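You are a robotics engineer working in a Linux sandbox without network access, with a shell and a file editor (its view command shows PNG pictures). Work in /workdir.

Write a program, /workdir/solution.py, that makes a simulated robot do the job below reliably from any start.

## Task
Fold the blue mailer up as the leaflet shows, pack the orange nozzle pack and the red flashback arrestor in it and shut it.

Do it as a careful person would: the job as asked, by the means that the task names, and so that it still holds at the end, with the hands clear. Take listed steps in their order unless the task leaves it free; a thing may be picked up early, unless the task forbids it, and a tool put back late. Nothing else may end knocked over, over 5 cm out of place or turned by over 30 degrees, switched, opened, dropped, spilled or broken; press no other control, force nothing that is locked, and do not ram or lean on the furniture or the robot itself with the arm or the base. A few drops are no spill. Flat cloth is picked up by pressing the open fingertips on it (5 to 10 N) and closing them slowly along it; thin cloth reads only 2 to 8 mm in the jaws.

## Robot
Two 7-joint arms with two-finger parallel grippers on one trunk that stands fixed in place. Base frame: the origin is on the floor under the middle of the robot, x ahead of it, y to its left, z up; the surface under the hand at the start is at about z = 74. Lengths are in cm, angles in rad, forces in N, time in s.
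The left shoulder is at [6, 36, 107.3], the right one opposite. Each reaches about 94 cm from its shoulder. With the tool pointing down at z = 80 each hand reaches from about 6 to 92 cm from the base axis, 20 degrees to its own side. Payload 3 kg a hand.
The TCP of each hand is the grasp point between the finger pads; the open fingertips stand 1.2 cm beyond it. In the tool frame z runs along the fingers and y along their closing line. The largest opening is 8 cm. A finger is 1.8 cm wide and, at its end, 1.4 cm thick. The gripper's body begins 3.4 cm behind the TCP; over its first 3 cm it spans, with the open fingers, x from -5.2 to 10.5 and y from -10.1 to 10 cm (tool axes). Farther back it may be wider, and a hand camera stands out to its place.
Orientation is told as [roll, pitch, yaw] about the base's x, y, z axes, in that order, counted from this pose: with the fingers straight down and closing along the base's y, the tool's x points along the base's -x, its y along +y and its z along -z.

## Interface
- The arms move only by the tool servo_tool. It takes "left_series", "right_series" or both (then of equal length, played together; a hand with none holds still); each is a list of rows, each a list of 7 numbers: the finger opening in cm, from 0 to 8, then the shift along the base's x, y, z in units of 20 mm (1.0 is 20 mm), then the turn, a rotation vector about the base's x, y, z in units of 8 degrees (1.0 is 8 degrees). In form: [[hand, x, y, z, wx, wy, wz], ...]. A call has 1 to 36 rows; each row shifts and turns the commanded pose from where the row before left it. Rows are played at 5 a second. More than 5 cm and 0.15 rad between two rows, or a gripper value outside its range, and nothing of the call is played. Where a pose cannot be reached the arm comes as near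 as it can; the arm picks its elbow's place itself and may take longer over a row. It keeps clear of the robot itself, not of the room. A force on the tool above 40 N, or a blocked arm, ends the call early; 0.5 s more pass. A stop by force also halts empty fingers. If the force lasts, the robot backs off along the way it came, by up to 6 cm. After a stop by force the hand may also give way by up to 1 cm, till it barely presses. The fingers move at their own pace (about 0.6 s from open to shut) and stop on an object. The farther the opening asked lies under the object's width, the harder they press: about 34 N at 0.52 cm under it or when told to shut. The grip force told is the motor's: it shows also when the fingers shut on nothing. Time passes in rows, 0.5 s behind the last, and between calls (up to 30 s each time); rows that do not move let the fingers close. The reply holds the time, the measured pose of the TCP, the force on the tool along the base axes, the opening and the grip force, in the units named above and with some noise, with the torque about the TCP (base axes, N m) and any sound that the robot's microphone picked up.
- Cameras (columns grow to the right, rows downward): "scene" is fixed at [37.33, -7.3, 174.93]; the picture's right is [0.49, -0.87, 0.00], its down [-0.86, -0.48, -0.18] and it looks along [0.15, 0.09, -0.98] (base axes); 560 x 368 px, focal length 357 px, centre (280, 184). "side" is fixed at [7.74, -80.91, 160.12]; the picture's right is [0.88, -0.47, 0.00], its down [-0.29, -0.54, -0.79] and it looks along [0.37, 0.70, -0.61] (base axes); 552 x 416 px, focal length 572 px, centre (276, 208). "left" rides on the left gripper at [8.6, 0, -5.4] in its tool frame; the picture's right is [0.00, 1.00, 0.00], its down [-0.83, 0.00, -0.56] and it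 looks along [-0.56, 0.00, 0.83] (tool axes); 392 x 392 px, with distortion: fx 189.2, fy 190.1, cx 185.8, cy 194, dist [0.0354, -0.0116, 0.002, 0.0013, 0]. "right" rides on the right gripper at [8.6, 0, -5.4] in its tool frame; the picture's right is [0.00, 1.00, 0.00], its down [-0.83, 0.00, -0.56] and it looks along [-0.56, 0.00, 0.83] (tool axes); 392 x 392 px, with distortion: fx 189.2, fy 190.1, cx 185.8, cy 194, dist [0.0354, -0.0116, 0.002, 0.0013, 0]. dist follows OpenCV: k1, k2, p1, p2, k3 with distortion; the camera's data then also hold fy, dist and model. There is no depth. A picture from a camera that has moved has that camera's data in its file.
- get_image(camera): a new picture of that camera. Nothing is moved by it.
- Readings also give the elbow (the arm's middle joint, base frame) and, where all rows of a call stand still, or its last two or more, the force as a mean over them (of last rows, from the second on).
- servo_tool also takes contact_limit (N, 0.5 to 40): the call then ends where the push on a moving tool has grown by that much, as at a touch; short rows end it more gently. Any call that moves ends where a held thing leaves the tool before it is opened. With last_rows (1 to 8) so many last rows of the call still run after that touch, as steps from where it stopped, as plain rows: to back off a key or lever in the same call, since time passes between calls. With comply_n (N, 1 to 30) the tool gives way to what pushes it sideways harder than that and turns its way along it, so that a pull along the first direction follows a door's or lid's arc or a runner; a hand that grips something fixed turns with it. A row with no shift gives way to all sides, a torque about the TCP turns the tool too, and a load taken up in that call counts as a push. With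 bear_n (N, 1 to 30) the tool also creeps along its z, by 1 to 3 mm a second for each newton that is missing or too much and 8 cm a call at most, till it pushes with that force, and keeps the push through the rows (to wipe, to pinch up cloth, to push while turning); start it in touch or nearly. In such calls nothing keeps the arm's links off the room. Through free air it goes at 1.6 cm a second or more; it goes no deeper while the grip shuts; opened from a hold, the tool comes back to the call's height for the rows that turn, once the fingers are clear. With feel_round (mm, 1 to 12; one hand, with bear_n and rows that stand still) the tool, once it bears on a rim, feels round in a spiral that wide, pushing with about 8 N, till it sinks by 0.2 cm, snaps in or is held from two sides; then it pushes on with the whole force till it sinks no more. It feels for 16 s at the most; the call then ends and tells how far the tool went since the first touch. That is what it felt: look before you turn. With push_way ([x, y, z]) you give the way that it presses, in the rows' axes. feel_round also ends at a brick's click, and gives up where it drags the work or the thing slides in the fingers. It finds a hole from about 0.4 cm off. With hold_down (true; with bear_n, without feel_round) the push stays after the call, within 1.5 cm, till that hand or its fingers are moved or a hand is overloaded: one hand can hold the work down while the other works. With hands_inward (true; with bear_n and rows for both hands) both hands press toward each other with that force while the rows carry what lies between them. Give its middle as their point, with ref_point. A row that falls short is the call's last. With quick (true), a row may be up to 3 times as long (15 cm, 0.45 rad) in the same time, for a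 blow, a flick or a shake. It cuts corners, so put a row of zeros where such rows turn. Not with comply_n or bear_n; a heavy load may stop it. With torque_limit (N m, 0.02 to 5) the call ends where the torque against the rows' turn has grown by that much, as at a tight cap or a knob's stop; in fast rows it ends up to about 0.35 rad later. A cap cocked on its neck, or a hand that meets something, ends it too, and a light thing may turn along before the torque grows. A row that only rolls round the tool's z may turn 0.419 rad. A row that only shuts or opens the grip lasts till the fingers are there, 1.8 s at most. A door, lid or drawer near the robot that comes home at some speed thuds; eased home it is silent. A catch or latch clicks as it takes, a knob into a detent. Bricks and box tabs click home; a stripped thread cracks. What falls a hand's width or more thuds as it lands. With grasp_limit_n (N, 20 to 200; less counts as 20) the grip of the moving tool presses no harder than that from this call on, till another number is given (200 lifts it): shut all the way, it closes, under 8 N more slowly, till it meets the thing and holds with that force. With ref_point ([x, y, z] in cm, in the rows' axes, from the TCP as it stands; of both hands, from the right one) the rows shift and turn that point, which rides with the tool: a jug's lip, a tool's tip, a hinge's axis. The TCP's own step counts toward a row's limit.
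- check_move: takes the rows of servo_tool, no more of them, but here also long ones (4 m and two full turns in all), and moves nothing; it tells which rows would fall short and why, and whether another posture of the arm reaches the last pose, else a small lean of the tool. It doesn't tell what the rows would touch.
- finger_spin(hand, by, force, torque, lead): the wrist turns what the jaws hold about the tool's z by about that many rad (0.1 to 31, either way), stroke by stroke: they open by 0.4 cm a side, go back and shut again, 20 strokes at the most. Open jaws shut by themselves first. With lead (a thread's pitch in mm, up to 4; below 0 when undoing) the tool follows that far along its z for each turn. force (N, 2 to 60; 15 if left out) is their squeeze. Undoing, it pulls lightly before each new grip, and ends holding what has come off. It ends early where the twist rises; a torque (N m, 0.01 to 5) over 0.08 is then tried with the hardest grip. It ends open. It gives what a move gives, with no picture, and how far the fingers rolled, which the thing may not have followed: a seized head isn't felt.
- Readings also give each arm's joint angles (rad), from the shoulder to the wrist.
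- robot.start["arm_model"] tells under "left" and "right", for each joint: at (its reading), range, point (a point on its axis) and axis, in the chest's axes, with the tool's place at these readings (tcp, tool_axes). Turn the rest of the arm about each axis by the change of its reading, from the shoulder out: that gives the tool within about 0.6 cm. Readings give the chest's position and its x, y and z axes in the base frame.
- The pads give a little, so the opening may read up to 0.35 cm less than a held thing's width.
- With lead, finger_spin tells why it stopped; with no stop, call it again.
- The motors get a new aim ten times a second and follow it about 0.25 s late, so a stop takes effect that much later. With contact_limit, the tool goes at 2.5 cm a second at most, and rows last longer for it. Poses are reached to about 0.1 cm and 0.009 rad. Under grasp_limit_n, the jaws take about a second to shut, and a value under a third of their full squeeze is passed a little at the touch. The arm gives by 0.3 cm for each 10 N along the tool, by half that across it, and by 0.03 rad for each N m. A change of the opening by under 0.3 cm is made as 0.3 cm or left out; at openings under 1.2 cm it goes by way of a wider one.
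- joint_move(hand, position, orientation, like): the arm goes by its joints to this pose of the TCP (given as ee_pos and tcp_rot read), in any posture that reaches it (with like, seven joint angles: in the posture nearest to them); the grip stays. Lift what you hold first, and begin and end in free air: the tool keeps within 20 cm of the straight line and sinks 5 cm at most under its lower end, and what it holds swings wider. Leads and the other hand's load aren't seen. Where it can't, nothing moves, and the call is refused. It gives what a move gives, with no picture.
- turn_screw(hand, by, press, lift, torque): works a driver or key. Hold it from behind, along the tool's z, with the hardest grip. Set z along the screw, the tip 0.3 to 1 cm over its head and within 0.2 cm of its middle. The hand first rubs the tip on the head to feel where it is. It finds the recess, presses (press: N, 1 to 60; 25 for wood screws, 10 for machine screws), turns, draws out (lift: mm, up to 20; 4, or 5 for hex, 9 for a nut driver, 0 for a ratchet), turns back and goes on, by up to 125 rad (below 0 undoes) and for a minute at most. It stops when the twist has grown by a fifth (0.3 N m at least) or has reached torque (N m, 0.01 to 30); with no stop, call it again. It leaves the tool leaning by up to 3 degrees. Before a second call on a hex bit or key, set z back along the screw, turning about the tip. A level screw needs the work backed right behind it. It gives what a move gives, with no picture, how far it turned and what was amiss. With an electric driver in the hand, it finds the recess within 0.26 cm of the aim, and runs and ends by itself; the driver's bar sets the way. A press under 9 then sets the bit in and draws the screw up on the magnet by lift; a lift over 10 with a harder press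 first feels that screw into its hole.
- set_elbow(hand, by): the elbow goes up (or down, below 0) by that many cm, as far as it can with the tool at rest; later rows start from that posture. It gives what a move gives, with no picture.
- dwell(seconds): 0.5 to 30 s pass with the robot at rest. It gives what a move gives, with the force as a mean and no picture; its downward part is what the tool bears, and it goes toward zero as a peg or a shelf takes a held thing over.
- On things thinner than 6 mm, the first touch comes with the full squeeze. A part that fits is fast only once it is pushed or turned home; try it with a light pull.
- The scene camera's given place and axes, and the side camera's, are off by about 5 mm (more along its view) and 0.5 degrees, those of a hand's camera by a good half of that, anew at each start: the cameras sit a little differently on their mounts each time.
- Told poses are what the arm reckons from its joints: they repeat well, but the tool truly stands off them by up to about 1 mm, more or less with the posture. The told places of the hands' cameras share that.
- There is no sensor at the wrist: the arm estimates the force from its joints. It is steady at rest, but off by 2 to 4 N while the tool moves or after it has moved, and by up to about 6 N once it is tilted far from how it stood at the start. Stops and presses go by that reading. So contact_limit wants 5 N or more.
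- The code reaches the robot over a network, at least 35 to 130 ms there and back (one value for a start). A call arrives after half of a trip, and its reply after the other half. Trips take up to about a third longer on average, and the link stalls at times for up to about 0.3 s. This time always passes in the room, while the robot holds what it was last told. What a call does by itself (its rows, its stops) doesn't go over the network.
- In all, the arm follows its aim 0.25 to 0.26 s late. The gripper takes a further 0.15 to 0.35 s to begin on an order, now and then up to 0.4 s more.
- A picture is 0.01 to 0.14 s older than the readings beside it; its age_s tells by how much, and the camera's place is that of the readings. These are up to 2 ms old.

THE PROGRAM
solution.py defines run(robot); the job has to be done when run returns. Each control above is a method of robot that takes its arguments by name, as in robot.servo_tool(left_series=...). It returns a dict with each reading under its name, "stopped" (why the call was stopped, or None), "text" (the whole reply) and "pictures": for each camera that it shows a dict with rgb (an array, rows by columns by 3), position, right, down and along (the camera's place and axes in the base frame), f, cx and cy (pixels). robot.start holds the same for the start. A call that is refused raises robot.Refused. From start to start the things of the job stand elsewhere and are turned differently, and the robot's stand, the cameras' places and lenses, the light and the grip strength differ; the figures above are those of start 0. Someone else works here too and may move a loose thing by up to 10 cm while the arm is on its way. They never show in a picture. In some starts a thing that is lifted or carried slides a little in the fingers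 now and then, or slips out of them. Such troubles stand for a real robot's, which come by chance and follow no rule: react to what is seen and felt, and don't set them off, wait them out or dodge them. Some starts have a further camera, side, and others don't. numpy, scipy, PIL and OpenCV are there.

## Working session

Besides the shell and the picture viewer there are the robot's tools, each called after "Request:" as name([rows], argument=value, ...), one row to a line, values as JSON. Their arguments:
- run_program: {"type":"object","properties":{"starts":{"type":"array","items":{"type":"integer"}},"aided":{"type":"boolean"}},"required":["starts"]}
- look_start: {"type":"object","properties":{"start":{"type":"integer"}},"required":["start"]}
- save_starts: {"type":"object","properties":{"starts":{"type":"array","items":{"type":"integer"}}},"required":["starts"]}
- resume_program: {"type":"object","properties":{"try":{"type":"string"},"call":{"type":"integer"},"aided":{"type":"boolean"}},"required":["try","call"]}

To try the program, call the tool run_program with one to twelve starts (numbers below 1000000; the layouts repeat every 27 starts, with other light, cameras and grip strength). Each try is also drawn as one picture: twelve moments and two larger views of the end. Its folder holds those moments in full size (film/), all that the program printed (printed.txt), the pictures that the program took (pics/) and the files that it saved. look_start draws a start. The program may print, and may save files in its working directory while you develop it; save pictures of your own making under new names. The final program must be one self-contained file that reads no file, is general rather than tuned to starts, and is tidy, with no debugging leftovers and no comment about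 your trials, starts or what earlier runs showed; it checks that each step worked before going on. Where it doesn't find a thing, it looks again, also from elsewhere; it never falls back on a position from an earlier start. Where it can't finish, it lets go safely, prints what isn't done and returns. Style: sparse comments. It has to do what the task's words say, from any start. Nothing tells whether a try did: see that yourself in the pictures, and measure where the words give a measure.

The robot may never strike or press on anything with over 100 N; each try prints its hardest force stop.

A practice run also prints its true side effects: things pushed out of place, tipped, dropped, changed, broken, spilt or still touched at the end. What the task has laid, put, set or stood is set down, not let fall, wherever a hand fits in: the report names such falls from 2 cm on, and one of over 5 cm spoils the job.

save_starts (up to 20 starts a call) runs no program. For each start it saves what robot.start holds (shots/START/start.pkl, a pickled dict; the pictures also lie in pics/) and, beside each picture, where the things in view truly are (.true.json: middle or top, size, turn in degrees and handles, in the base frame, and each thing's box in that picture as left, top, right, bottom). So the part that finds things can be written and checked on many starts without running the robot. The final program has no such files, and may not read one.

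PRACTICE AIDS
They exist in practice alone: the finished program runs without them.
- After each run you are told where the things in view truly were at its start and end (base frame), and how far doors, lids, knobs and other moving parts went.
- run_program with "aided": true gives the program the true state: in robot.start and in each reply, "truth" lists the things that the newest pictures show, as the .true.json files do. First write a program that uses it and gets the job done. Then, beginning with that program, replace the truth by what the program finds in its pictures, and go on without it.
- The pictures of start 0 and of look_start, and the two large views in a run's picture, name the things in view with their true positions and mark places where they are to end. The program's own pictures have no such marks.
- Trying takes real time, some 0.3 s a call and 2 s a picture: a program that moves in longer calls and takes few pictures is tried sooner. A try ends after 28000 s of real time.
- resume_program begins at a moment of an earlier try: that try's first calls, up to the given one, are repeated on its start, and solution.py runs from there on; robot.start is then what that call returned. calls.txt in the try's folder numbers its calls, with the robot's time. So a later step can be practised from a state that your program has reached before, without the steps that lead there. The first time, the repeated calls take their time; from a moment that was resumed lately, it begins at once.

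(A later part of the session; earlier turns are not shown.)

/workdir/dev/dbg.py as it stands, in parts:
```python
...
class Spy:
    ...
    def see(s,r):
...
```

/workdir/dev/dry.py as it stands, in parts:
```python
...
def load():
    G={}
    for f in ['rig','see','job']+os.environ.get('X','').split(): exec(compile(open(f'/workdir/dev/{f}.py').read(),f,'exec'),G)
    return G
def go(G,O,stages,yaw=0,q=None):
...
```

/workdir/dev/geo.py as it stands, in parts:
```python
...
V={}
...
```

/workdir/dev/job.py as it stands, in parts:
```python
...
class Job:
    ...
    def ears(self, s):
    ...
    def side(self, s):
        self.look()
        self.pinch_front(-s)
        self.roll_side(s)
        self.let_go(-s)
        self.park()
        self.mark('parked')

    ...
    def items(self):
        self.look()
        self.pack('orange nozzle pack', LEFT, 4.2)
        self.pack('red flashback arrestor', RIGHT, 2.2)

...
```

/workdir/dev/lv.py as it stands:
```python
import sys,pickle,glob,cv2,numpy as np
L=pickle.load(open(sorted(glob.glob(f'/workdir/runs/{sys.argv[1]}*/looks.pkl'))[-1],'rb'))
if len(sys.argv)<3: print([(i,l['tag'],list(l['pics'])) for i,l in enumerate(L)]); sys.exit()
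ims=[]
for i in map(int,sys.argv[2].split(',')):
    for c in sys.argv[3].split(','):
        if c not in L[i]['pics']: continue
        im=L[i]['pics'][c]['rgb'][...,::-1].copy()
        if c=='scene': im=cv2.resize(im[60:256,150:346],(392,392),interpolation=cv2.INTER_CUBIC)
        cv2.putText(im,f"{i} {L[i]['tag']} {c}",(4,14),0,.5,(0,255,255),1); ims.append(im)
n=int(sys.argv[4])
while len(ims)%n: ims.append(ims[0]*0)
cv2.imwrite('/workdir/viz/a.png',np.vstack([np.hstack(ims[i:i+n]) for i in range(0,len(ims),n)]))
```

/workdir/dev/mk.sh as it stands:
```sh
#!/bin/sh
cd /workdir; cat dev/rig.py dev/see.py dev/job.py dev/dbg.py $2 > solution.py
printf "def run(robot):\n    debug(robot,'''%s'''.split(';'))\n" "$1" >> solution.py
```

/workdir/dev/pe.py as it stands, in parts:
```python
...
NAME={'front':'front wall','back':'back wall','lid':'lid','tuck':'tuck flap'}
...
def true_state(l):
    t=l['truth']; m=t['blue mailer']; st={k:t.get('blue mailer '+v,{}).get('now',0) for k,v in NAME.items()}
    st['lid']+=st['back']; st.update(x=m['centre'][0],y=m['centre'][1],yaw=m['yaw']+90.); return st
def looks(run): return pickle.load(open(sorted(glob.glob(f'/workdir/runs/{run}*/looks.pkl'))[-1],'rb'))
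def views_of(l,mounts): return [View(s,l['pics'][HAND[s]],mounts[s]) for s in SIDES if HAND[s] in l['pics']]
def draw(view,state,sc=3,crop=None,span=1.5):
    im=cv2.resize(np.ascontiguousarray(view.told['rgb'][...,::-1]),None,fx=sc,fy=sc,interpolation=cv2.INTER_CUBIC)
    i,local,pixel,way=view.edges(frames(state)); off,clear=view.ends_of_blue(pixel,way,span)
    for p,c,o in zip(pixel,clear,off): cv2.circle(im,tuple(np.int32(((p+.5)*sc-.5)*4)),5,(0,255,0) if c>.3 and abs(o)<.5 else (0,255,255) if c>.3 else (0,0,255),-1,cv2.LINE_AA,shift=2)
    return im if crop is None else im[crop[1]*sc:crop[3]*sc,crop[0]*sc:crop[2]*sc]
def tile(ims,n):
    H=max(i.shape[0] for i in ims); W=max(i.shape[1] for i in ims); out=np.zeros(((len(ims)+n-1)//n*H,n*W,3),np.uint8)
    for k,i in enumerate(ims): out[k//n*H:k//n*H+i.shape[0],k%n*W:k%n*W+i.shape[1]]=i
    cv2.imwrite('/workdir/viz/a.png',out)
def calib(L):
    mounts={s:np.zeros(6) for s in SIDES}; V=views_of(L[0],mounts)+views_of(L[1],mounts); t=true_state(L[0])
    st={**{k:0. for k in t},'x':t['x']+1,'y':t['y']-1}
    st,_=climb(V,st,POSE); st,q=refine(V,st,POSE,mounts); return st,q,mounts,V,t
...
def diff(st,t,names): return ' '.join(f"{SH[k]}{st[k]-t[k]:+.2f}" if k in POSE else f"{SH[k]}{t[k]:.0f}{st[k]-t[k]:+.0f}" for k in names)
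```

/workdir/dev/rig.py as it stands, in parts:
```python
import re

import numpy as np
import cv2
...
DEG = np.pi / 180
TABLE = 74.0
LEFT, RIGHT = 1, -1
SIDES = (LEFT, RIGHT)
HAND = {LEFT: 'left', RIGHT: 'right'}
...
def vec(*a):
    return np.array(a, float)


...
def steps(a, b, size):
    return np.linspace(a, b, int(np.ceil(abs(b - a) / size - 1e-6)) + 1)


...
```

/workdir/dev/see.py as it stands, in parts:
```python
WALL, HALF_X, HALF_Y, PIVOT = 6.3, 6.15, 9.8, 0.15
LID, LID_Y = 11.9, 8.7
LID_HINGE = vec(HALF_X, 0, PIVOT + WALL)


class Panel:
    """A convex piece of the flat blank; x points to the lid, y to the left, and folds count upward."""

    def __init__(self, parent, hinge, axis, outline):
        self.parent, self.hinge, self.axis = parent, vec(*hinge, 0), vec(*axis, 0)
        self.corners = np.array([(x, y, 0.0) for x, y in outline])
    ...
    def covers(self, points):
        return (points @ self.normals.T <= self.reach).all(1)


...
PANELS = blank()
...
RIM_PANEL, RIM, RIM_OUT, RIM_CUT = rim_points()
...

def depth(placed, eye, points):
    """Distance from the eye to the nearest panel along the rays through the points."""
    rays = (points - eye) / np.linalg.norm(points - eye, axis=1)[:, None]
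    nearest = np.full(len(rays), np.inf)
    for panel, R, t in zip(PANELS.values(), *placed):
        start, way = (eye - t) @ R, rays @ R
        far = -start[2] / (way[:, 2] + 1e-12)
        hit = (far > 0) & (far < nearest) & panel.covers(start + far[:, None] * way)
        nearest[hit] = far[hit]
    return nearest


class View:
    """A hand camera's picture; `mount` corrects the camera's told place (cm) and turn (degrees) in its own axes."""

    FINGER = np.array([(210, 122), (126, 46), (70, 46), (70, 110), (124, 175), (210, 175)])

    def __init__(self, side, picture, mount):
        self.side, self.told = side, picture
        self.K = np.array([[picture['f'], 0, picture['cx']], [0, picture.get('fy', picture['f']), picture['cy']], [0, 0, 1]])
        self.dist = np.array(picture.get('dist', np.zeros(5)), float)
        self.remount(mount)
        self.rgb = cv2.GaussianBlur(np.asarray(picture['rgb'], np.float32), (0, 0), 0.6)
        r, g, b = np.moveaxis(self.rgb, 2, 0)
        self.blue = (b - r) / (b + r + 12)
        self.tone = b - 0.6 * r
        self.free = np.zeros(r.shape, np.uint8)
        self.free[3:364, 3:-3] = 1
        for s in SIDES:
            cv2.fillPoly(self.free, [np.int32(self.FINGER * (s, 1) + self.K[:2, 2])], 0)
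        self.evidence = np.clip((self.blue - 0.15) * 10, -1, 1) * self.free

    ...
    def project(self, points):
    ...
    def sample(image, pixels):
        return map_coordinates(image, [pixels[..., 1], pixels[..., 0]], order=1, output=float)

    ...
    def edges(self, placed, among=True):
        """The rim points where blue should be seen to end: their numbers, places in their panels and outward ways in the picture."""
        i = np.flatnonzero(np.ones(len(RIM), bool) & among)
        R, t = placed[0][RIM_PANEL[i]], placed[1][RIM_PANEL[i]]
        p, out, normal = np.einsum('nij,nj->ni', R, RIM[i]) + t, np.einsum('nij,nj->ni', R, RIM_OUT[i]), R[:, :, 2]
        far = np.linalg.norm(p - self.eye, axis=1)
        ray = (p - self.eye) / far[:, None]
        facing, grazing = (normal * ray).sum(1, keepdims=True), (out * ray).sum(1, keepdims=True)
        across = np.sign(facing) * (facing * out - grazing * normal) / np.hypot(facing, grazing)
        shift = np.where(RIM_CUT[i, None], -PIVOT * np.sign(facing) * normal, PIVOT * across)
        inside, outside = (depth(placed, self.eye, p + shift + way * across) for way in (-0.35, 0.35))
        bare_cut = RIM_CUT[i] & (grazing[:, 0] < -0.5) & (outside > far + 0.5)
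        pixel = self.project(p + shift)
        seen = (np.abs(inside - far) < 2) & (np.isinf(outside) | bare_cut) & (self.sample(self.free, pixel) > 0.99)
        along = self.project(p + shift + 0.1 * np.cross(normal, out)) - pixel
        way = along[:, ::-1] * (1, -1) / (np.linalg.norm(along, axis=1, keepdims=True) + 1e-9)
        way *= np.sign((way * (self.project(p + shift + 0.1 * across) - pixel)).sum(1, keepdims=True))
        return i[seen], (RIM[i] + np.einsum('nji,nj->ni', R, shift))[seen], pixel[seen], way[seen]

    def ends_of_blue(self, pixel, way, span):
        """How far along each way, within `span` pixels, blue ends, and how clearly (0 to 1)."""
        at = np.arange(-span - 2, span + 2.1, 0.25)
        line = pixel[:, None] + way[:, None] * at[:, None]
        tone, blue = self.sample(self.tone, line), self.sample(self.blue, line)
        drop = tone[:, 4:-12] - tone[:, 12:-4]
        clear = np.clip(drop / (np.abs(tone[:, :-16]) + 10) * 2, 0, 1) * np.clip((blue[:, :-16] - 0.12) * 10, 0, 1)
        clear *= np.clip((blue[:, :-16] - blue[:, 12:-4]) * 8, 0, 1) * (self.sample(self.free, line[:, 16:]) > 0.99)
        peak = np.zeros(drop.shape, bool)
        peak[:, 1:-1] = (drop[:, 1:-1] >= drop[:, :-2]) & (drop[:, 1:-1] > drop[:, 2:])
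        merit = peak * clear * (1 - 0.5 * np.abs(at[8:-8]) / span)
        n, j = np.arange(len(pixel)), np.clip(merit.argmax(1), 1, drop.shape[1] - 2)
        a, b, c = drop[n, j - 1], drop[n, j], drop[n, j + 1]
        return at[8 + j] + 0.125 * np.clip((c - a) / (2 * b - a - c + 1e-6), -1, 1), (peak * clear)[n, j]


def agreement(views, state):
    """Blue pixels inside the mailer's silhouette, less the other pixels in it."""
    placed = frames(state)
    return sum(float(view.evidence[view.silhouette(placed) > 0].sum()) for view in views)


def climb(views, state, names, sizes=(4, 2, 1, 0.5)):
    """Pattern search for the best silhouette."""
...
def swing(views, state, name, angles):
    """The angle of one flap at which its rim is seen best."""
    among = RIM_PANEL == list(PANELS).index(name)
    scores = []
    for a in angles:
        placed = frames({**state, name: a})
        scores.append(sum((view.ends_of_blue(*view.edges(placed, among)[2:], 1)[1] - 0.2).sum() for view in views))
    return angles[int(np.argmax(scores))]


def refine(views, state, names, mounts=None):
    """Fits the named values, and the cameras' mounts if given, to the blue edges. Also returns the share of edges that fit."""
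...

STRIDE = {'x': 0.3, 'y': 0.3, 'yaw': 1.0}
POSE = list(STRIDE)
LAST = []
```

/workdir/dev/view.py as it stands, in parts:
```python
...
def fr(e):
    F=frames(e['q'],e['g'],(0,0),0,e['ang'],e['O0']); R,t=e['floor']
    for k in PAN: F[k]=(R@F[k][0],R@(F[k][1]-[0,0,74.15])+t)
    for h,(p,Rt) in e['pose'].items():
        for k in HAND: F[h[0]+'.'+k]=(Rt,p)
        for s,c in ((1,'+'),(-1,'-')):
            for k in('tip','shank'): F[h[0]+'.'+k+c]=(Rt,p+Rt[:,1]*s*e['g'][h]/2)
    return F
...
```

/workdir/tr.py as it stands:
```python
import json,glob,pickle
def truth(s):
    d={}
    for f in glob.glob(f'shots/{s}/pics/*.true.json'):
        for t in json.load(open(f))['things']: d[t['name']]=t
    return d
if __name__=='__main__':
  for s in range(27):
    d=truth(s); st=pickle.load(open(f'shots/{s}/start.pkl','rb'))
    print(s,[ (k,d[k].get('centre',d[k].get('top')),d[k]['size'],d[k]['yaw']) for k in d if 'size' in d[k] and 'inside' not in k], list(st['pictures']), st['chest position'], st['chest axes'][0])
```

```bash
cd /workdir; python3 - <<'E'
s=open('dev/see.py').read()
a=s.index('def depth('); b=s.index('class View')
s=s[:a]+'''def depths(placed, eye, points):
    """For each panel, the distance from the eye to its faces along the rays through the points."""
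    rays = (points - eye) / np.linalg.norm(points - eye, axis=1)[:, None]
    nearest = np.full((len(PANELS), len(rays)), np.inf)
    for row, panel, R, t in zip(nearest, PANELS.values(), *placed):
        start, way = (eye - t) @ R, rays @ R
        for face in (-PIVOT, PIVOT):
            far = (face - start[2]) / (way[:, 2] + 1e-12)
            hit = (far > 0) & (far < row) & panel.covers(start + far[:, None] * way)
            row[hit] = far[hit]
    return nearest


'''+s[b:]
a=s.index('        inside, outside = (depth'); b=s.index('        along = self.project(p + shift + 0.1 * np.cross')
s=s[:a]+'''        inside, at_rim, outside = (depths(placed, self.eye, p + shift + way * across) for way in (-0.3, 0.06, 0.4))
        own = RIM_PANEL[i], np.arange(len(i))
        at_rim[own] = outside[own] = np.inf
        beyond = np.minimum(at_rim, outside).min(0)
        bare_cut = RIM_CUT[i] & (grazing[:, 0] < -0.5) & (beyond > far + 0.7)
        in_front = np.where(RIM_CUT[i], inside[own] < inside.min(0) + 0.01, np.abs(inside.min(0) - far) < 2) & np.isfinite(inside.min(0))
        pixel = self.project(p + shift)
        seen = in_front & (np.isinf(beyond) | bare_cut) & (np.abs(facing[:, 0]) > 0.08) & (self.sample(self.free, pixel) > 0.99)
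'''+s[b:]
s=s.replace("b - 0.6 * r","b - 0.8 * r")
s=s.replace("""        clear = np.clip(drop / (np.abs(tone[:, :-16]) + 10) * 2, 0, 1) * np.clip((blue[:, :-16] - 0.12) * 10, 0, 1)
        clear *= np.clip((blue[:, :-16] - blue[:, 12:-4]) * 8, 0, 1) * (self.sample(self.free, line[:, 16:]) > 0.99)
""","""        clear = np.clip((blue[:, :-16] - 0.12) * 10, 0, 1) * np.clip((blue[:, :-16] - blue[:, 12:-4] - 0.05) * 6, 0, 1)
        clear *= (drop > 3) & (self.sample(self.free, line[:, 16:]) > 0.99)
""").replace("among)[2:], 1)[1] - 0.2)","among)[2:], 1.5)[1] - 0.3)")
open('dev/see.py','w').write(s)
E
cat > /tmp/a.py <<'E'
exec(open('/workdir/dev/pe.py').read())
EARS=[(e,s) for s in SIDES for e in('front ear','back ear')]
ims=[]
for run in ('052_start33','052_start29'):
    L=looks(run); st,q,mounts,V,t=calib(L); rng=np.random.default_rng(0); print(diff(st,t,POSE),mounts)
    for n,l in enumerate(L):
        if n<2 or len(l['pics'])<3 or l['tag']=='primed' or (run[-1]=='9' and n>6): continue
        t=true_state(l); V=views_of(l,mounts); t0=time.time()
        names=POSE+[k for k in NAME if abs(t[k])>3 and not(k[0] in('outer','top','inner','front ear','back ear') and t['outer',k[1]]>25) and not(k in('front','back') and t['outer',1]>80)]
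        g={**t,**{k:t[k]+rng.normal()*(1.5 if k in 'xy' else 4) for k in POSE},**{k:t[k]+rng.normal()*6 for k in names[3:]}}
        g,_=climb(V,g,[k for k in names if k not in EARS]); c=diff(g,t,POSE)
        g,q=refine(V,g,[k for k in names if k not in EARS])
        for e in EARS:
            if e in names: g[e]=swing(V,g,e,steps(-50,120,3))
        g,q=refine(V,g,names); print(n,l['tag'],'%.2f %d %.1fs'%(q,len(LAST[1]),time.time()-t0),c,'|',diff(g,t,names))
        if run[-1]=='3' and n in(7,9,15,17): ims+=[draw(v,g,2,(0,90,200,330) if v.side>0 else (192,90,392,330)) for v in V]
tile(ims,4)
E
python3 /tmp/a.py
```

```text
x+0.06 y+0.00 yaw-0.14 {1: array([ 0.36, -0.15,  0.21, -0.11,  0.  ,  0.25]), -1: array([ 0.26, -0.06,  0.31,  0.19,  0.04,  0.19])}
2 back_wall 0.98 445 0.3s x+0.19 y+0.10 yaw-0.44 | x+0.04 y+0.02 yaw-0.12
4 front_wall 0.95 431 0.8s x+0.16 y-0.05 yaw-0.55 | x+0.00 y-0.01 yaw-0.63 F30-1 B90-1 L57+1 lBe-40+2 rBe-41+0
5 ears(1) 0.95 347 0.8s x+0.21 y-0.04 yaw-0.38 | x+0.04 y-0.04 yaw-0.49 F83-0 B89-0 L56+1 lBe-40+1 rBe-41-0
6 ears(-1) 0.89 448 1.0s x+0.06 y-0.04 yaw-0.53 | x+0.06 y-0.02 yaw-0.22 F85-5 B88-3 L51-2 lFe96-4 lBe95-3 rBe-41-0
7 side(1) 0.86 444 1.3s x+0.06 y+0.03 yaw-0.54 | x+0.07 y+0.01 yaw-0.36 F85-4 B88-4 L52-4 lFe96-4 lBe95-3 rFe96-2 rBe95-2
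8 side(-1) 0.71 386 0.8s x+0.43 y+0.14 yaw-1.04 | x+0.02 y+0.04 yaw-0.41 L52+0 rFe96-3 rBe95-2
9 items 0.71 349 0.3s x+0.55 y+0.13 yaw-0.17 | x+0.10 y-0.00 yaw-0.05 L52+1
14 flaps 0.72 352 0.3s x+0.60 y+0.02 yaw-0.57 | x+0.06 y-0.01 yaw-0.11 L52+0
15 lower_lid 0.60 412 0.4s x+0.74 y+0.08 yaw-0.15 | x-0.06 y+0.03 yaw+0.68 L91-4 T59+2 lW103-3 rW106-2
16 shut 0.79 391 0.4s x+0.81 y-0.05 yaw-0.68 | x-0.00 y+0.04 yaw+0.38 L131+0 T59+0 lW103-0 rW103-3
17 end 0.76 367 0.4s x+0.28 y+0.03 yaw-0.97 | x-0.04 y+0.05 yaw-0.15 L180-3 T89+0 lW103+4 rW103+6
x-0.04 y-0.03 yaw-0.03 {1: array([ 0.24,  0.15,  0.16,  0.16, -0.47,  0.03]), -1: array([ 0.32, -0.21,  0.2 , -0.17,  0.08, -0.02])}
2 back_wall 0.97 466 0.3s x+0.04 y-0.05 yaw+0.06 | x-0.04 y-0.01 yaw-0.00
4 front_wall 0.90 390 0.9s x+0.01 y+0.10 yaw-0.05 | x-0.09 y-0.01 yaw+0.03 F31-1 B90-1 L59+2 lBe-42-2 rBe-42-1
5 ears(1) 0.91 450 0.9s x+0.06 y+0.11 yaw+0.12 | x-0.12 y-0.07 yaw+0.14 F44-1 B86-0 L54+0 lBe-42-0 rBe-42-3
6 ears(-1) 0.93 408 0.9s x-0.09 y-0.04 yaw-0.03 | x-0.10 y-0.09 yaw+0.01 F40-1 B82-1 L49+1 lBe-41-0 rBe-42-1
```

View /workdir/viz/a.png

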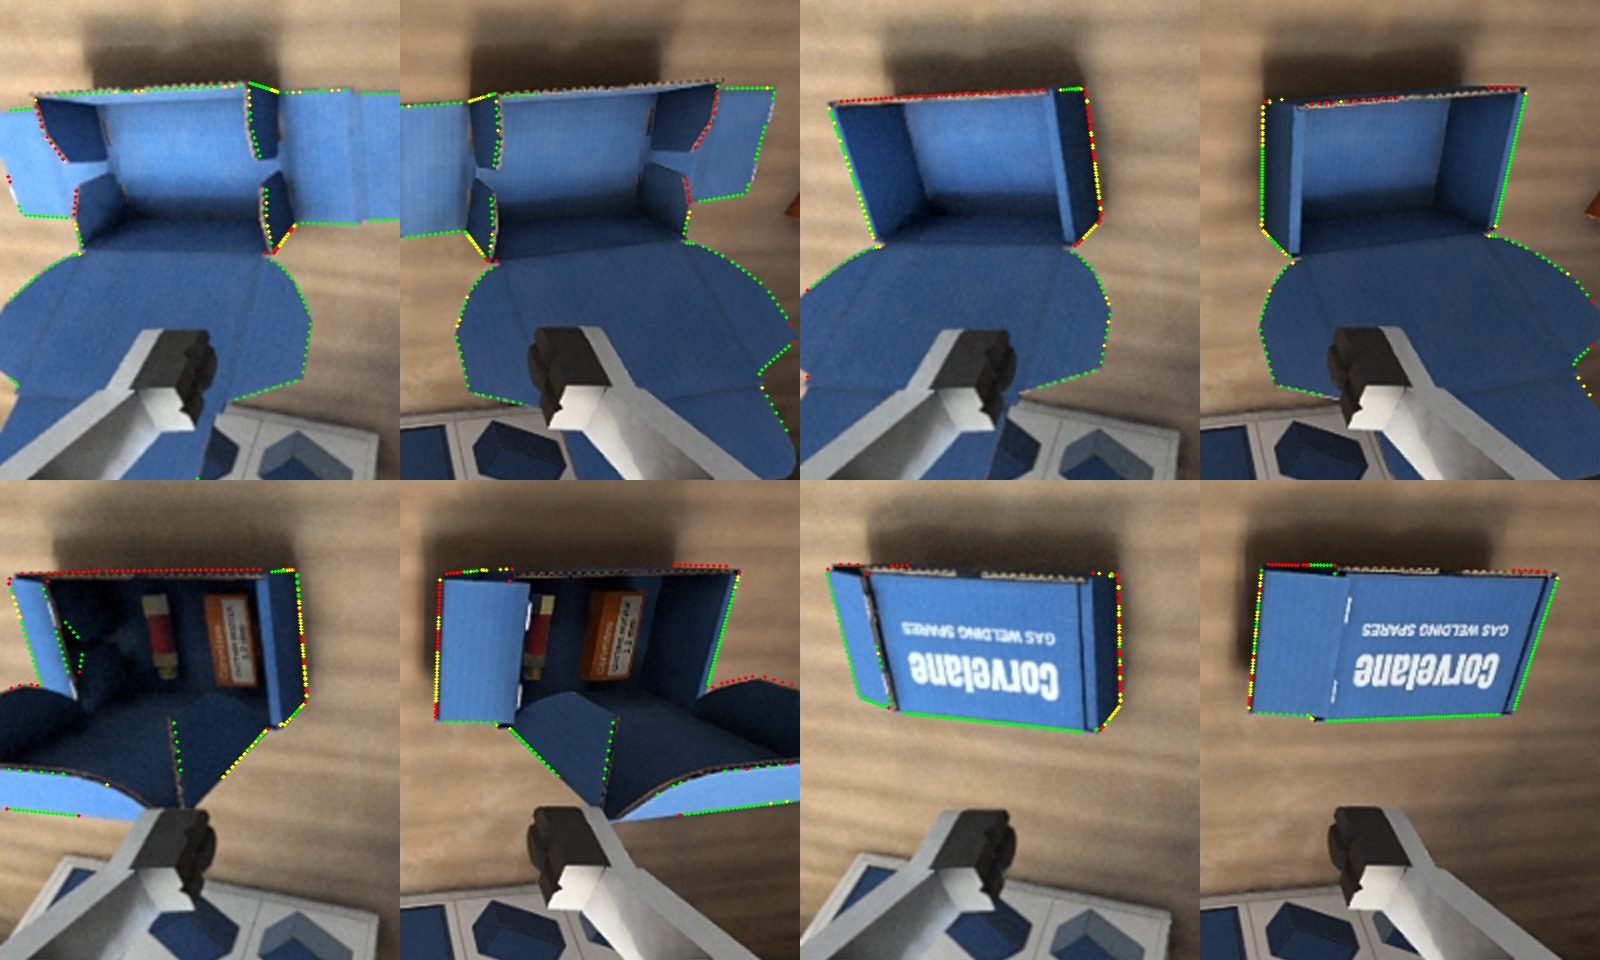

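```bash
cd /workdir; python3 dev/lv.py 052_start33 10,11,12,13 left,right 4; cp viz/a.png viz/b.png; python3 dev/lv.py 052_start29 10,11,12,13 left,right 4; python3 -c "
import cv2,numpy as np
cv2.imwrite('viz/a.png',np.vstack([cv2.imread('viz/b.png'),cv2.imread('viz/a.png')]))"; python3 - <<'E'
import sys; sys.path.insert(0,'/workdir')
from tr import truth
import numpy as np
for s in range(27):
    t=truth(s); m=np.array(t['blue mailer']['centre'])
    print(s,m[:2],t['blue mailer']['yaw'],*[f"{np.round(np.array(t[k]['centre'])-m,1)[:2]} {t[k]['yaw']:.0f}" if k in t else None for k in('orange nozzle pack','red flashback arrestor')],end=' | ' if s%2==0 else '\n')
E
```

```text
0 [47.5  8. ] -90.0 [ 4.7 33.3] 89 [ 10.1 -32.7] -64 | 1 [52.5  3. ] -90.0 [ 5.8 35.3] 61 [  9.1 -32.1] 119
2 [52.5 -2. ] -90.0 [ 9.3 37.2] -107 [  7.3 -28.4] -170 | 3 [47.5  8. ] -90.0 [ 7.8 37.9] 146 [  7.2 -29.5] -62
4 [52.5  8. ] -90.0 [ 7.3 34.3] 6 [  8.3 -33.4] 156 | 5 [52.5  3. ] -90.0 [ 6.1 32.6] -95 [ 10. -36.] 137
6 [57.5  3. ] -90.0 [ 8.6 34.2] -114 [ 10.5 -34. ] 50 | 7 [57.5  8. ] -90.0 [ 5.7 37.4] -151 [  7.9 -29.4] 17
8 [57.5  8. ] -90.0 [ 5.7 34.5] 72 [  6.2 -37. ] -111 | 9 [52.5 -2. ] -90.0 [ 5.  37.9] 31 [  9.3 -29.5] -169
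10 [52.5 -2. ] -90.0 [ 9.4 37.4] 32 [  5.6 -38.1] -107 | 11 [52.5  8. ] -90.0 [ 6.7 33.4] 6 [ 10.2 -30.8] -110
12 [53.3  8.1] -90.0 [ 7.3 32.1] 165 [  9.7 -37.9] -168 | 13 [52.5  8. ] -90.0 [ 5.7 37.4] -33 [ 10.4 -37.1] -24
14 [57.5  8. ] -90.0 [10.1 36.5] 163 [  8.9 -32.9] -104 | 15 [52.5  3. ] -90.0 [ 9.7 37.4] -94 [ 10.8 -33.4] 146
16 [47.5  8. ] -90.0 [ 6.5 33.2] -80 [  7.6 -29.2] 40 | 17 [52.5 -2. ] -90.0 [ 4.4 35.8] 147 [  7.7 -32.4] 78
18 [52.5  3. ] -90.0 [ 5.6 33.4] -8 [ 10.9 -35.6] -84 | 19 [48.4 -4.2] -90.0 [ 6.8 43.4] -119 [  6.7 -23.1] -128
20 [57.5  8. ] -90.0 [ 7.1 37.7] 86 [  9.9 -29.1] 42 | 21 [52.5 -2. ] -90.0 [ 9.5 37.9] -88 [  9.6 -30.7] -21
22 [57.7  0. ] -89.0 [ 6.4 37.2] 180 [  6.4 -31.4] 71 | 23 [52.5 -2. ] -90.0 [ 9.3 33.5] 51 [  7.8 -32.2] -148
24 [57.5 13. ] -90.0 [ 8.7 31.3] 162 [  8.5 -28.8] -77 | 25 [52.5  8. ] -90.0 [10.9 36.5] 55 [  8.5 -34.5] 43
26 [52.5 -2. ] -90.0 [ 9.1 35.5] -31 [  9.8 -32.1] -14 | 
```

View /workdir/viz/a.png

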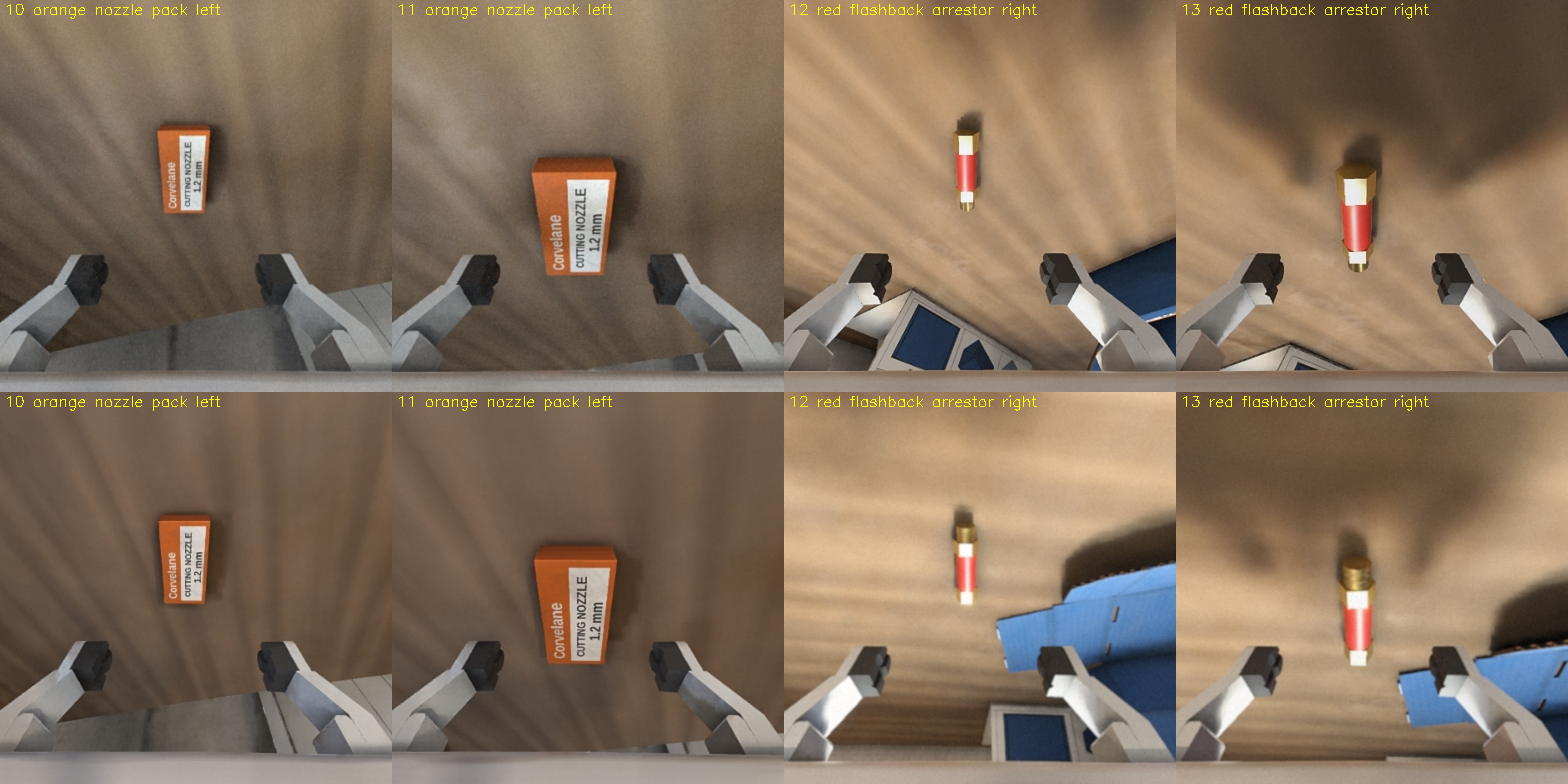

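```bash
cd /workdir; ls shots/3/pics; head -c 700 shots/3/pics/*right.true.json; cat > /tmp/a.py <<'E'
import pickle,json,glob,cv2,numpy as np
np.set_printoptions(precision=2,suppress=True,linewidth=200)
rows={}
for d in sorted(glob.glob('/workdir/shots/*')):
    st=pickle.load(open(d+'/start.pkl','rb'))
    for c in ('left','right'):
        T=json.load(open(glob.glob(f'{d}/pics/*{c}.true.json')[0])); T=T if isinstance(T,list) else T['things']
        rgb=cv2.GaussianBlur(st['pictures'][c]['rgb'].astype(np.float32),(0,0),.6)+6; r,g,b=np.moveaxis(rgb,2,0); u,v=np.log(r/g),np.log(g/b)
        wood=(u>.08)&(v>.08)&(r>40); wood[230:]=0
        for t in T:
            if t['name'][:3] in('ora','red'):
                x0,y0,x1,y1=map(int,t['box']); wood[max(y0-4,0):y1+4,max(x0-4,0):x1+4]=0
        rows.setdefault('wood',[]).append([np.median(u[wood]),np.percentile(u[wood],99.9),np.median(v[wood])])
        for t in T:
            if t['name'][:3] in('ora','red'):
                x0,y0,x1,y1=map(int,t['box']); U,V=u[max(y0,0):y1,max(x0,0):x1],v[max(y0,0):y1,max(x0,0):x1]; m=U>.5
                if m.sum()>15: rows.setdefault(t['name'],[]).append([np.median(U[m]),np.median(V[m]),np.median(V[m]/U[m])])
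for k,v in rows.items(): print(k,len(v),np.min(v,0),np.median(v,0),np.max(v,0))
E
python3 /tmp/a.py
```

```text
000_left.json
000_left.png
000_left.true.json
000_right.json
000_right.png
000_right.true.json
000_scene.json
000_scene.png
000_scene.true.json
000_side.json
000_side.png
000_side.true.json
{"time_s": 0.0, "things": [{"name": "blue mailer", "centre": [47.5, 8.0, 74.1], "size": [19.6, 12.3, 0.3], "yaw": -90.0, "tilt": 0, "foot_top_z": [74.0, 74.3], "box": [235, 27, 394, 126]}, {"name": "orange nozzle pack", "centre": [55.3, 45.9, 74.9], "size": [8.5, 4.2, 1.9], "yaw": 146.0, "tilt": 0, "foot_top_z": [74.0, 75.9]}, {"name": "blue mailer inside", "top": [47.9, 8.0, 74.3], "size": [15.2, 9.6], "yaw": -90.0}, {"name": "red flashback arrestor", "centre": [54.7, -21.5, 75.0], "size": [7.9, 2.2, 1.9], "yaw": -62.0, "tilt": 0, "foot_top_z": [74.0, 75.9], "box": [97, 116, 142, 149]}, {"name": "blue mailer right back ear", "centre": [56.7, -4.2, 74.1], "handles": [[56.3, -6.4, 74.1]], "moTraceback (most recent call last):
  File "/tmp/a.py", line 12, in <module>
    x0,y0,x1,y1=map(int,t['box']); wood[max(y0-4,0):y1+4,max(x0-4,0):x1+4]=0
                        ~^^^^^^^
KeyError: 'box'
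```

```bash
cd /workdir; sed -i "s/in('ora','red'):/in('ora','red') and 'box' in t:/" /tmp/a.py; python3 /tmp/a.py; cat > /tmp/b.py <<'E'
import sys; sys.path.insert(0,'/workdir/dev')
from view import *
import dry
G=dry.load(); O=(52.5,3)
r=dry.go(G,O,'park;back_wall;front_wall;ears(1);ears(-1);side(1);side(-1);flaps;lower_lid;shut')
im=np.zeros((70,100),np.uint8); low={}
for e in r.log:
    F=fr(e)
    for k in L+Rr:
        P=V[k]@F[k][0].T+F[k][1]-[*O,74]
        if P[:,2].min()<2.4:
            Q=[p for p in P if p[2]<2.4]+[a+(b-a)*(2.4-a[2])/(b[2]-a[2]) for a in P if a[2]<2.4 for b in P if b[2]>=2.4]
            Q=np.array(Q); cv2.fillConvexPoly(im,cv2.convexHull(np.int32(np.c_[50-Q[:,1],35-Q[:,0]].round())),1)
for i in range(8,52,2): print('%4d '%(35-i),''.join('#' if im[i:i+2,j].any() else '|' if (50-j)%10==0 else '.' for j in range(12,89)))
E
python3 /tmp/b.py
```

```text
wood 78 [0.12 0.17 0.15] [0.21 0.26 0.24] [0.3  0.34 0.34]
orange nozzle pack 39 [0.53 0.41 0.72] [0.62 0.61 0.99] [0.71 0.87 1.36]
red flashback arrestor 39 [0.58 0.04 0.06] [0.86 0.16 0.18] [1.01 0.22 0.26]
[0, 0, 0]
  27  ........|.....########...####.........|.........|.........|.........|........
  25  ........|......###############........|.........|.........|.........|........
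  23  ........|......###############........|.........|.........|.........|........
  21  ........|.........|########.|.........|.........|.........|.........|........
  19  ........|....#####|..##.....|.........|.........|.........|.........|........
  17  ........|....#####|.........|.........|.........|.........|.........|........
  15  ........|.....######.....#..|.........|.........|####....######.....|........
  13  ........|....#######....##..|.........|.........|#####...#######....|........
  11  ........|....#######...###..|.........|.........|.####...#######....|........
   9  ........|....######..###########......|......###########..######....|........
   7  ........|....###################......|......###################....|........
   5  ........|....###################......|......###################....|........
   3  ........|......#################......|......#################......|........
   1  ........|.........|..###....|..###....|.........|.........|.........|........
  -1  ........|.........|..###..########....|.......#####.......|.........|........
  -3  ........|.....#####################...|...#####################.....|........
  -5  ........|....##############.|#######..|...######|.##############....|........
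  -7  ........|...####################..###.|....######################...|........
  -9  ........|...######|....#######....###.|.....##########....|######...|........
 -11  ........|...######|....#....|.........|...########...#....|######...|........
 -13  ........|.........|.........|.......#####.###########.....|.........|........
 -15  ........|.........|.........|.......#####.###########.....|.........|........
```

```bash
cd /workdir; cp dev/job.py dev/job_old.py; cp dev/dbg.py dev/dbg_old.py; python3 - <<'E'
s=open('dev/see.py').read()
a=s.index('def agreement(')
s=s[:a].rstrip('\n')+'''

    def spot(self, item):
        """Middle and direction (degrees) of an item in the base frame, or None."""
        r, g, b = np.moveaxis(self.rgb + 6, 2, 0)
        red, yellow = np.log(r / g), np.log(g / b)
        wood = (red > 0.05) & (yellow > 0.05) & (r > 40)
        if not wood.any():
            return None
        red, yellow = red - np.median(red[wood]), yellow - np.median(yellow[wood])
        vivid = (red > 0.22) & (r > 35) & (self.free > 0)
        count, labels = cv2.connectedComponents(cv2.dilate(vivid.astype(np.uint8), np.ones((5, 5))))
        found = []
        for label in range(1, count):
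            blob = vivid & (labels == label)
            if blob.sum() < 15 or (np.median(yellow[blob] / red[blob]) > 0.2) != item.orange:
                continue
            hull = cv2.convexHull(np.argwhere(blob)[:, ::-1].astype(np.float32))
            rays = np.insert(cv2.undistortPoints(hull, self.K, self.dist)[:, 0], 2, 1, axis=1) @ self.axes.T
            if rays[:, 2].max() > -0.3:
                continue
            m = cv2.moments(np.float32(self.eye + rays * (TABLE + 1.1 - self.eye[2]) / rays[:, 2:])[:, :2].copy())
            if 0.4 < m['m00'] / item.area < 2:
                middle = vec(m['m10'] / m['m00'], m['m01'] / m['m00'], TABLE)
                found.append((abs(np.log(m['m00'] / item.area)), middle, np.arctan2(2 * m['mu11'], m['mu20'] - m['mu02']) / 2 / DEG))
        return min(found, key=lambda f: f[0])[1:] if found else None


'''+s[a:]
a=s.index('STRIDE = {')
s=s[:a]+'''def locate(views, guesses, loose):
    """Fits the mailer's place and its loose flaps, starting from the best of the guesses."""
    ears = [name for name in loose if name in EARS]
    names = POSE + [name for name in loose if name not in EARS]
    fits = []
    for guess in guesses:
        shifted = ({**guess, 'x': guess['x'] + dx, 'y': guess['y'] + dy} for dx in steps(-12, 12, 3) for dy in steps(-15, 15, 3))
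        fits.append(climb(views, max(shifted, key=lambda state: agreement(views, state)), names))
    state, _ = refine(views, max(fits, key=lambda fit: fit[1])[0], names)
    for name in ears:
        state[name] = swing(views, state, name, steps(-50, 121, 3))
    return refine(views, state, names + ears)


LAST = []
'''
s=s.replace('''LID_HINGE = vec(HALF_X, 0, PIVOT + WALL)
''','''LID_HINGE = vec(HALF_X, 0, PIVOT + WALL)
POSE = ['x', 'y', 'yaw']
STRIDE = {'x': 0.3, 'y': 0.3, 'yaw': 1.0}
EARS = [(name, s) for s in SIDES for name in ('front ear', 'back ear')]

Item = namedtuple('Item', 'name slot length width orange area')
ITEMS = (Item('nozzle pack', LEFT, 8.5, 4.2, True, 42), Item('flashback arrestor', RIGHT, 8.7, 2.2, False, 8))
''')
open('dev/see.py','w').write(s)
s=open('dev/rig.py').read().replace("import re\n","import re\nfrom collections import namedtuple\n")
open('dev/rig.py','w').write(s)
E
cat > /tmp/a.py <<'E'
exec(open('/workdir/dev/pe.py').read())
import json
TN={'nozzle pack':'orange nozzle pack','flashback arrestor':'red flashback arrestor'}
def rep(v,T):
    o=''
    for it in ITEMS:
        f=v.spot(it); t=T[TN[it.name]]
        if f is not None: o+=f" {HAND[v.side][0]}:{it.name[0]} {np.round(f[0][:2]-t['centre'][:2],1)} {(f[1]-t['yaw']+90)%180-90:.0f}"
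    return o
for run in ('052_start33','052_start29'):
    L=looks(run); st,q,mounts,V,t=calib(L)
    for n,l in enumerate(L):
        if n in(0,1,9,10,11,12,13,14,15): print(n,l['tag'][:8],*[rep(v,l['truth']) for v in views_of(l,mounts)])
sys.path.insert(0,'/workdir'); from tr import truth
for s in range(36):
    st=pickle.load(open(f'/workdir/shots/{s}/start.pkl','rb')); T=truth(s); V=[View(k,st['pictures'][HAND[k]],np.zeros(6)) for k in SIDES]; t0=time.time()
    g,q=locate(V,[{**{k:0. for k in PANELS},'x':52,'y':4,'yaw':0}],[]); m=T['blue mailer']
    print(s,'%.2f %.1fs'%(q,time.time()-t0),np.round([g['x']-m['centre'][0],g['y']-m['centre'][1],g['yaw']-m['yaw']-90],1),*[rep(v,T) for v in V])
E
python3 /tmp/a.py
```

```text
0 cal0  l:n [0. 0.] -1  r:f [-0.5 -0.3] -2
1 cal1  l:n [-0.3 -1.2] -13 l:f [-0.8 -0.7] 32  r:n [ 0.2 -1.5] -8 r:f [-0.4 -0.2] -3
9 items  l:n [0.1 0.1] -1  r:f [-0.4 -0.3] 0
10 orange n  l:n [0.  0.2] -0
11 orange n  l:n [0.1 0.4] -0
12 red flas  r:f [-0.1 -0.1] 1
13 red flas  r:f [-0.3  0.4] -1
14 flaps  l:n [ 0.4 -0.4] -3 l:f [-0.3 -0.2] -5  r:n [0.5 0.3] 6 r:f [-0.2  0.2] 2
15 lower_li  l:n [ 0.2 -0.6] 0 l:f [-0.1 -0.4] -7  r:n [0.3 0.1] -0 r:f [-0.2  0.3] -3
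0 cal0  l:n [0.1 0.1] -1  r:f [0.4 0.1] -2
1 cal1  l:f [0.3 0.5] 12  r:n [ 0.2 -1. ] -5 r:f [0.3 0. ] -1
9 items  l:n [0.  0.1] -1  r:f [0.5 0.1] -3
10 orange n  l:n [0.  0.2] -0
11 orange n  l:n [0.  0.4] -0
12 red flas 
13 red flas  r:f [ 1.1 -0.4] 1
14 flaps  l:n [1.3 0.6] -19 l:f [ 0.5 -0.1] -3  r:n [0.4 0.2] 1 r:f [1.  0.4] 9
15 end  l:n [1.3 0.6] -20 l:f [ 0.5 -0.1] -5  r:n [0.3 0.3] 13 r:f [0.2 0.6] -2
0 0.89 0.4s [-0.3 -0.1  0.2]  l:n [-0.9 -0.4] 8  r:f [-0.1 -0.4] 9
1 0.88 0.4s [-0.1 -0.1  0. ]  l:n [-0.9  0. ] 7  r:f [ 0.2 -0.7] 1
2 0.71 0.4s [-0.3 -0.1 -0.2]  l:n [ 0.1 -0.3] -2  r:f [0.2 0. ] -8
3 0.61 0.4s [-0.  -0.1  0.1]  l:n [-0.7 -0.5] -9  r:f [-0.1  0.5] 0
4 0.87 0.4s [-0.3 -0.1  0.3]  l:n [-0.5  0.2] 3  r:f [ 0.4 -0.3] 0
5 0.96 0.4s [-0.2 -0.1 -0.2]  l:n [-0.1 -0.1] -3  r:f [ 0.4 -0.9] 2
6 0.73 0.4s [-0.2 -0.2 -0.2]  l:n [-0.2  0.5] -2  r:f [-0.7 -0.4] 2
7 0.71 0.4s [-0.5  0.1 -0.2]  l:n [-0.4  0.1] -4  r:f [-0.7 -0.1] -5
8 0.47 0.4s [-0.   0.1 -0.4]  l:n [0.3 0. ] -1  r:f [-0.2  0.1] 5
9 0.75 0.4s [ 0.7 -0.1  0.1]  l:n [0.4 0.1] -0  r:f [1.3 0. ] -0
10 0.81 0.4s [ 0.1 -0.1 -0.4]  l:n [ 0.3 -0.1] 0  r:f [-0.1 -0.3] 6
11 0.99 0.4s [0.1 0.1 0. ]  l:n [0.2 0.1] 2  r:f [0.1 0.3] 4
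12 0.61 0.4s [ 0.2 -0.3  0.2]  l:n [-1.4 -0.8] -8  r:f [ 0.8 -0.1] -12
13 0.97 0.4s [-0.2 -0.1  0. ]  l:n [-0.2 -0.2] 2  r:f [-0.3 -0. ] -6
14 0.95 0.4s [-0.   0.2 -0. ]  l:n [-0.7 -0.2] -9  r:f [0.1 0.7] 1
15 0.64 0.4s [-0.   0.4 -0.6]  l:n [0.3 0.4] -2  r:f [ 0.4 -0.6] -2
16 0.65 0.4s [-0.  -0.4 -0.5]  l:n [0.1 0. ] -1  r:f [-0.7 -0.7] 1
17 0.78 0.4s [-0.2 -0.2 -0.1]  l:n [-0.3 -0.1] -0  r:f [-0.2 -1. ] 6
18 0.69 0.4s [-0.1 -0.2 -0.1]  l:n [-0.  0.] 0  r:f [-0.2 -0.5] 3
19 0.59 0.4s [-0.4 -0.1  0. ]  l:n [-0.1  0. ] -0  r:f [ 0.3 -0.1] -1
20 0.76 0.4s [0.  0.  0.3]  l:n [-0.4  0.1] 0  r:f [-0.2 -0.1] -4
21 0.59 0.4s [-0.2 -0.6  0.1]  l:n [-0.2  0.4] -0  r:f [-0.4 -0.3] -1
22 0.70 0.4s [-0.6 -0.6 -0.5]  l:n [-1.  -0.9] -10  r:f [-0.4 -1.1] -1
23 0.55 0.4s [-0.1 -0.1  0.7]  l:n [-0.3  0.1] -1  r:f [0.4 0.1] -5
24 0.85 0.4s [ 0.2 -0.3 -0.1]  l:n [ 0.5 -0.1] 1  r:f [0. 0.] 5
25 0.73 0.4s [-0.3 -0.2 -0.1]  l:n [-0.9 -0.3] 7  r:f [-0.7 -0.7] -1
26 0.64 0.4s [-0.5  0.2 -0.1]  l:n [ 0.  -0.1] 1  r:f [-0.7  0.2] -3
27 0.59 0.4s [-0.1 -0.1 -0.3]  l:n [-0.   0.2] -0  r:f [-0.3  0.3] 1
28 0.47 0.4s [-0.   0.3 -1. ]  l:n [-0.3  0.1] 8  r:f [-0.1 -0.3] 6
29 0.83 0.4s [-0.1 -0.1  0.1]  l:n [-0.1  0.2] -3  r:f [ 0.4 -0.3] -1
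30 0.68 0.4s [-0.5  0.2 -0.3]  l:n [-0.4  0.1] -2  r:f [0.1 0.6] -1
31 0.69 0.4s [-0.4 -0.4 -0. ]  l:n [-0.3 -0.3] 1  r:f [ 0.6 -0.8] -1
32 0.49 0.4s [ 0.2  0.1 -0.3]  l:n [0.3 0.1] -0  r:f [ 0.4 -0.4] -6
33 0.74 0.4s [ 0.1 -0.3 -0.1]  l:n [ 0.1 -0.3] -4  r:f [-0.1 -0.7] -1
34 0.93 0.4s [-0.3 -0.4 -0.1]  l:n [-0.  -0.3] -1  r:f [-0.6 -0.3] -0
35 0.91 0.4s [-0.3 -0.4  0.1]  l:n [-1.3 -0.5] 8  r:f [-0.2 -0.1] 2
```

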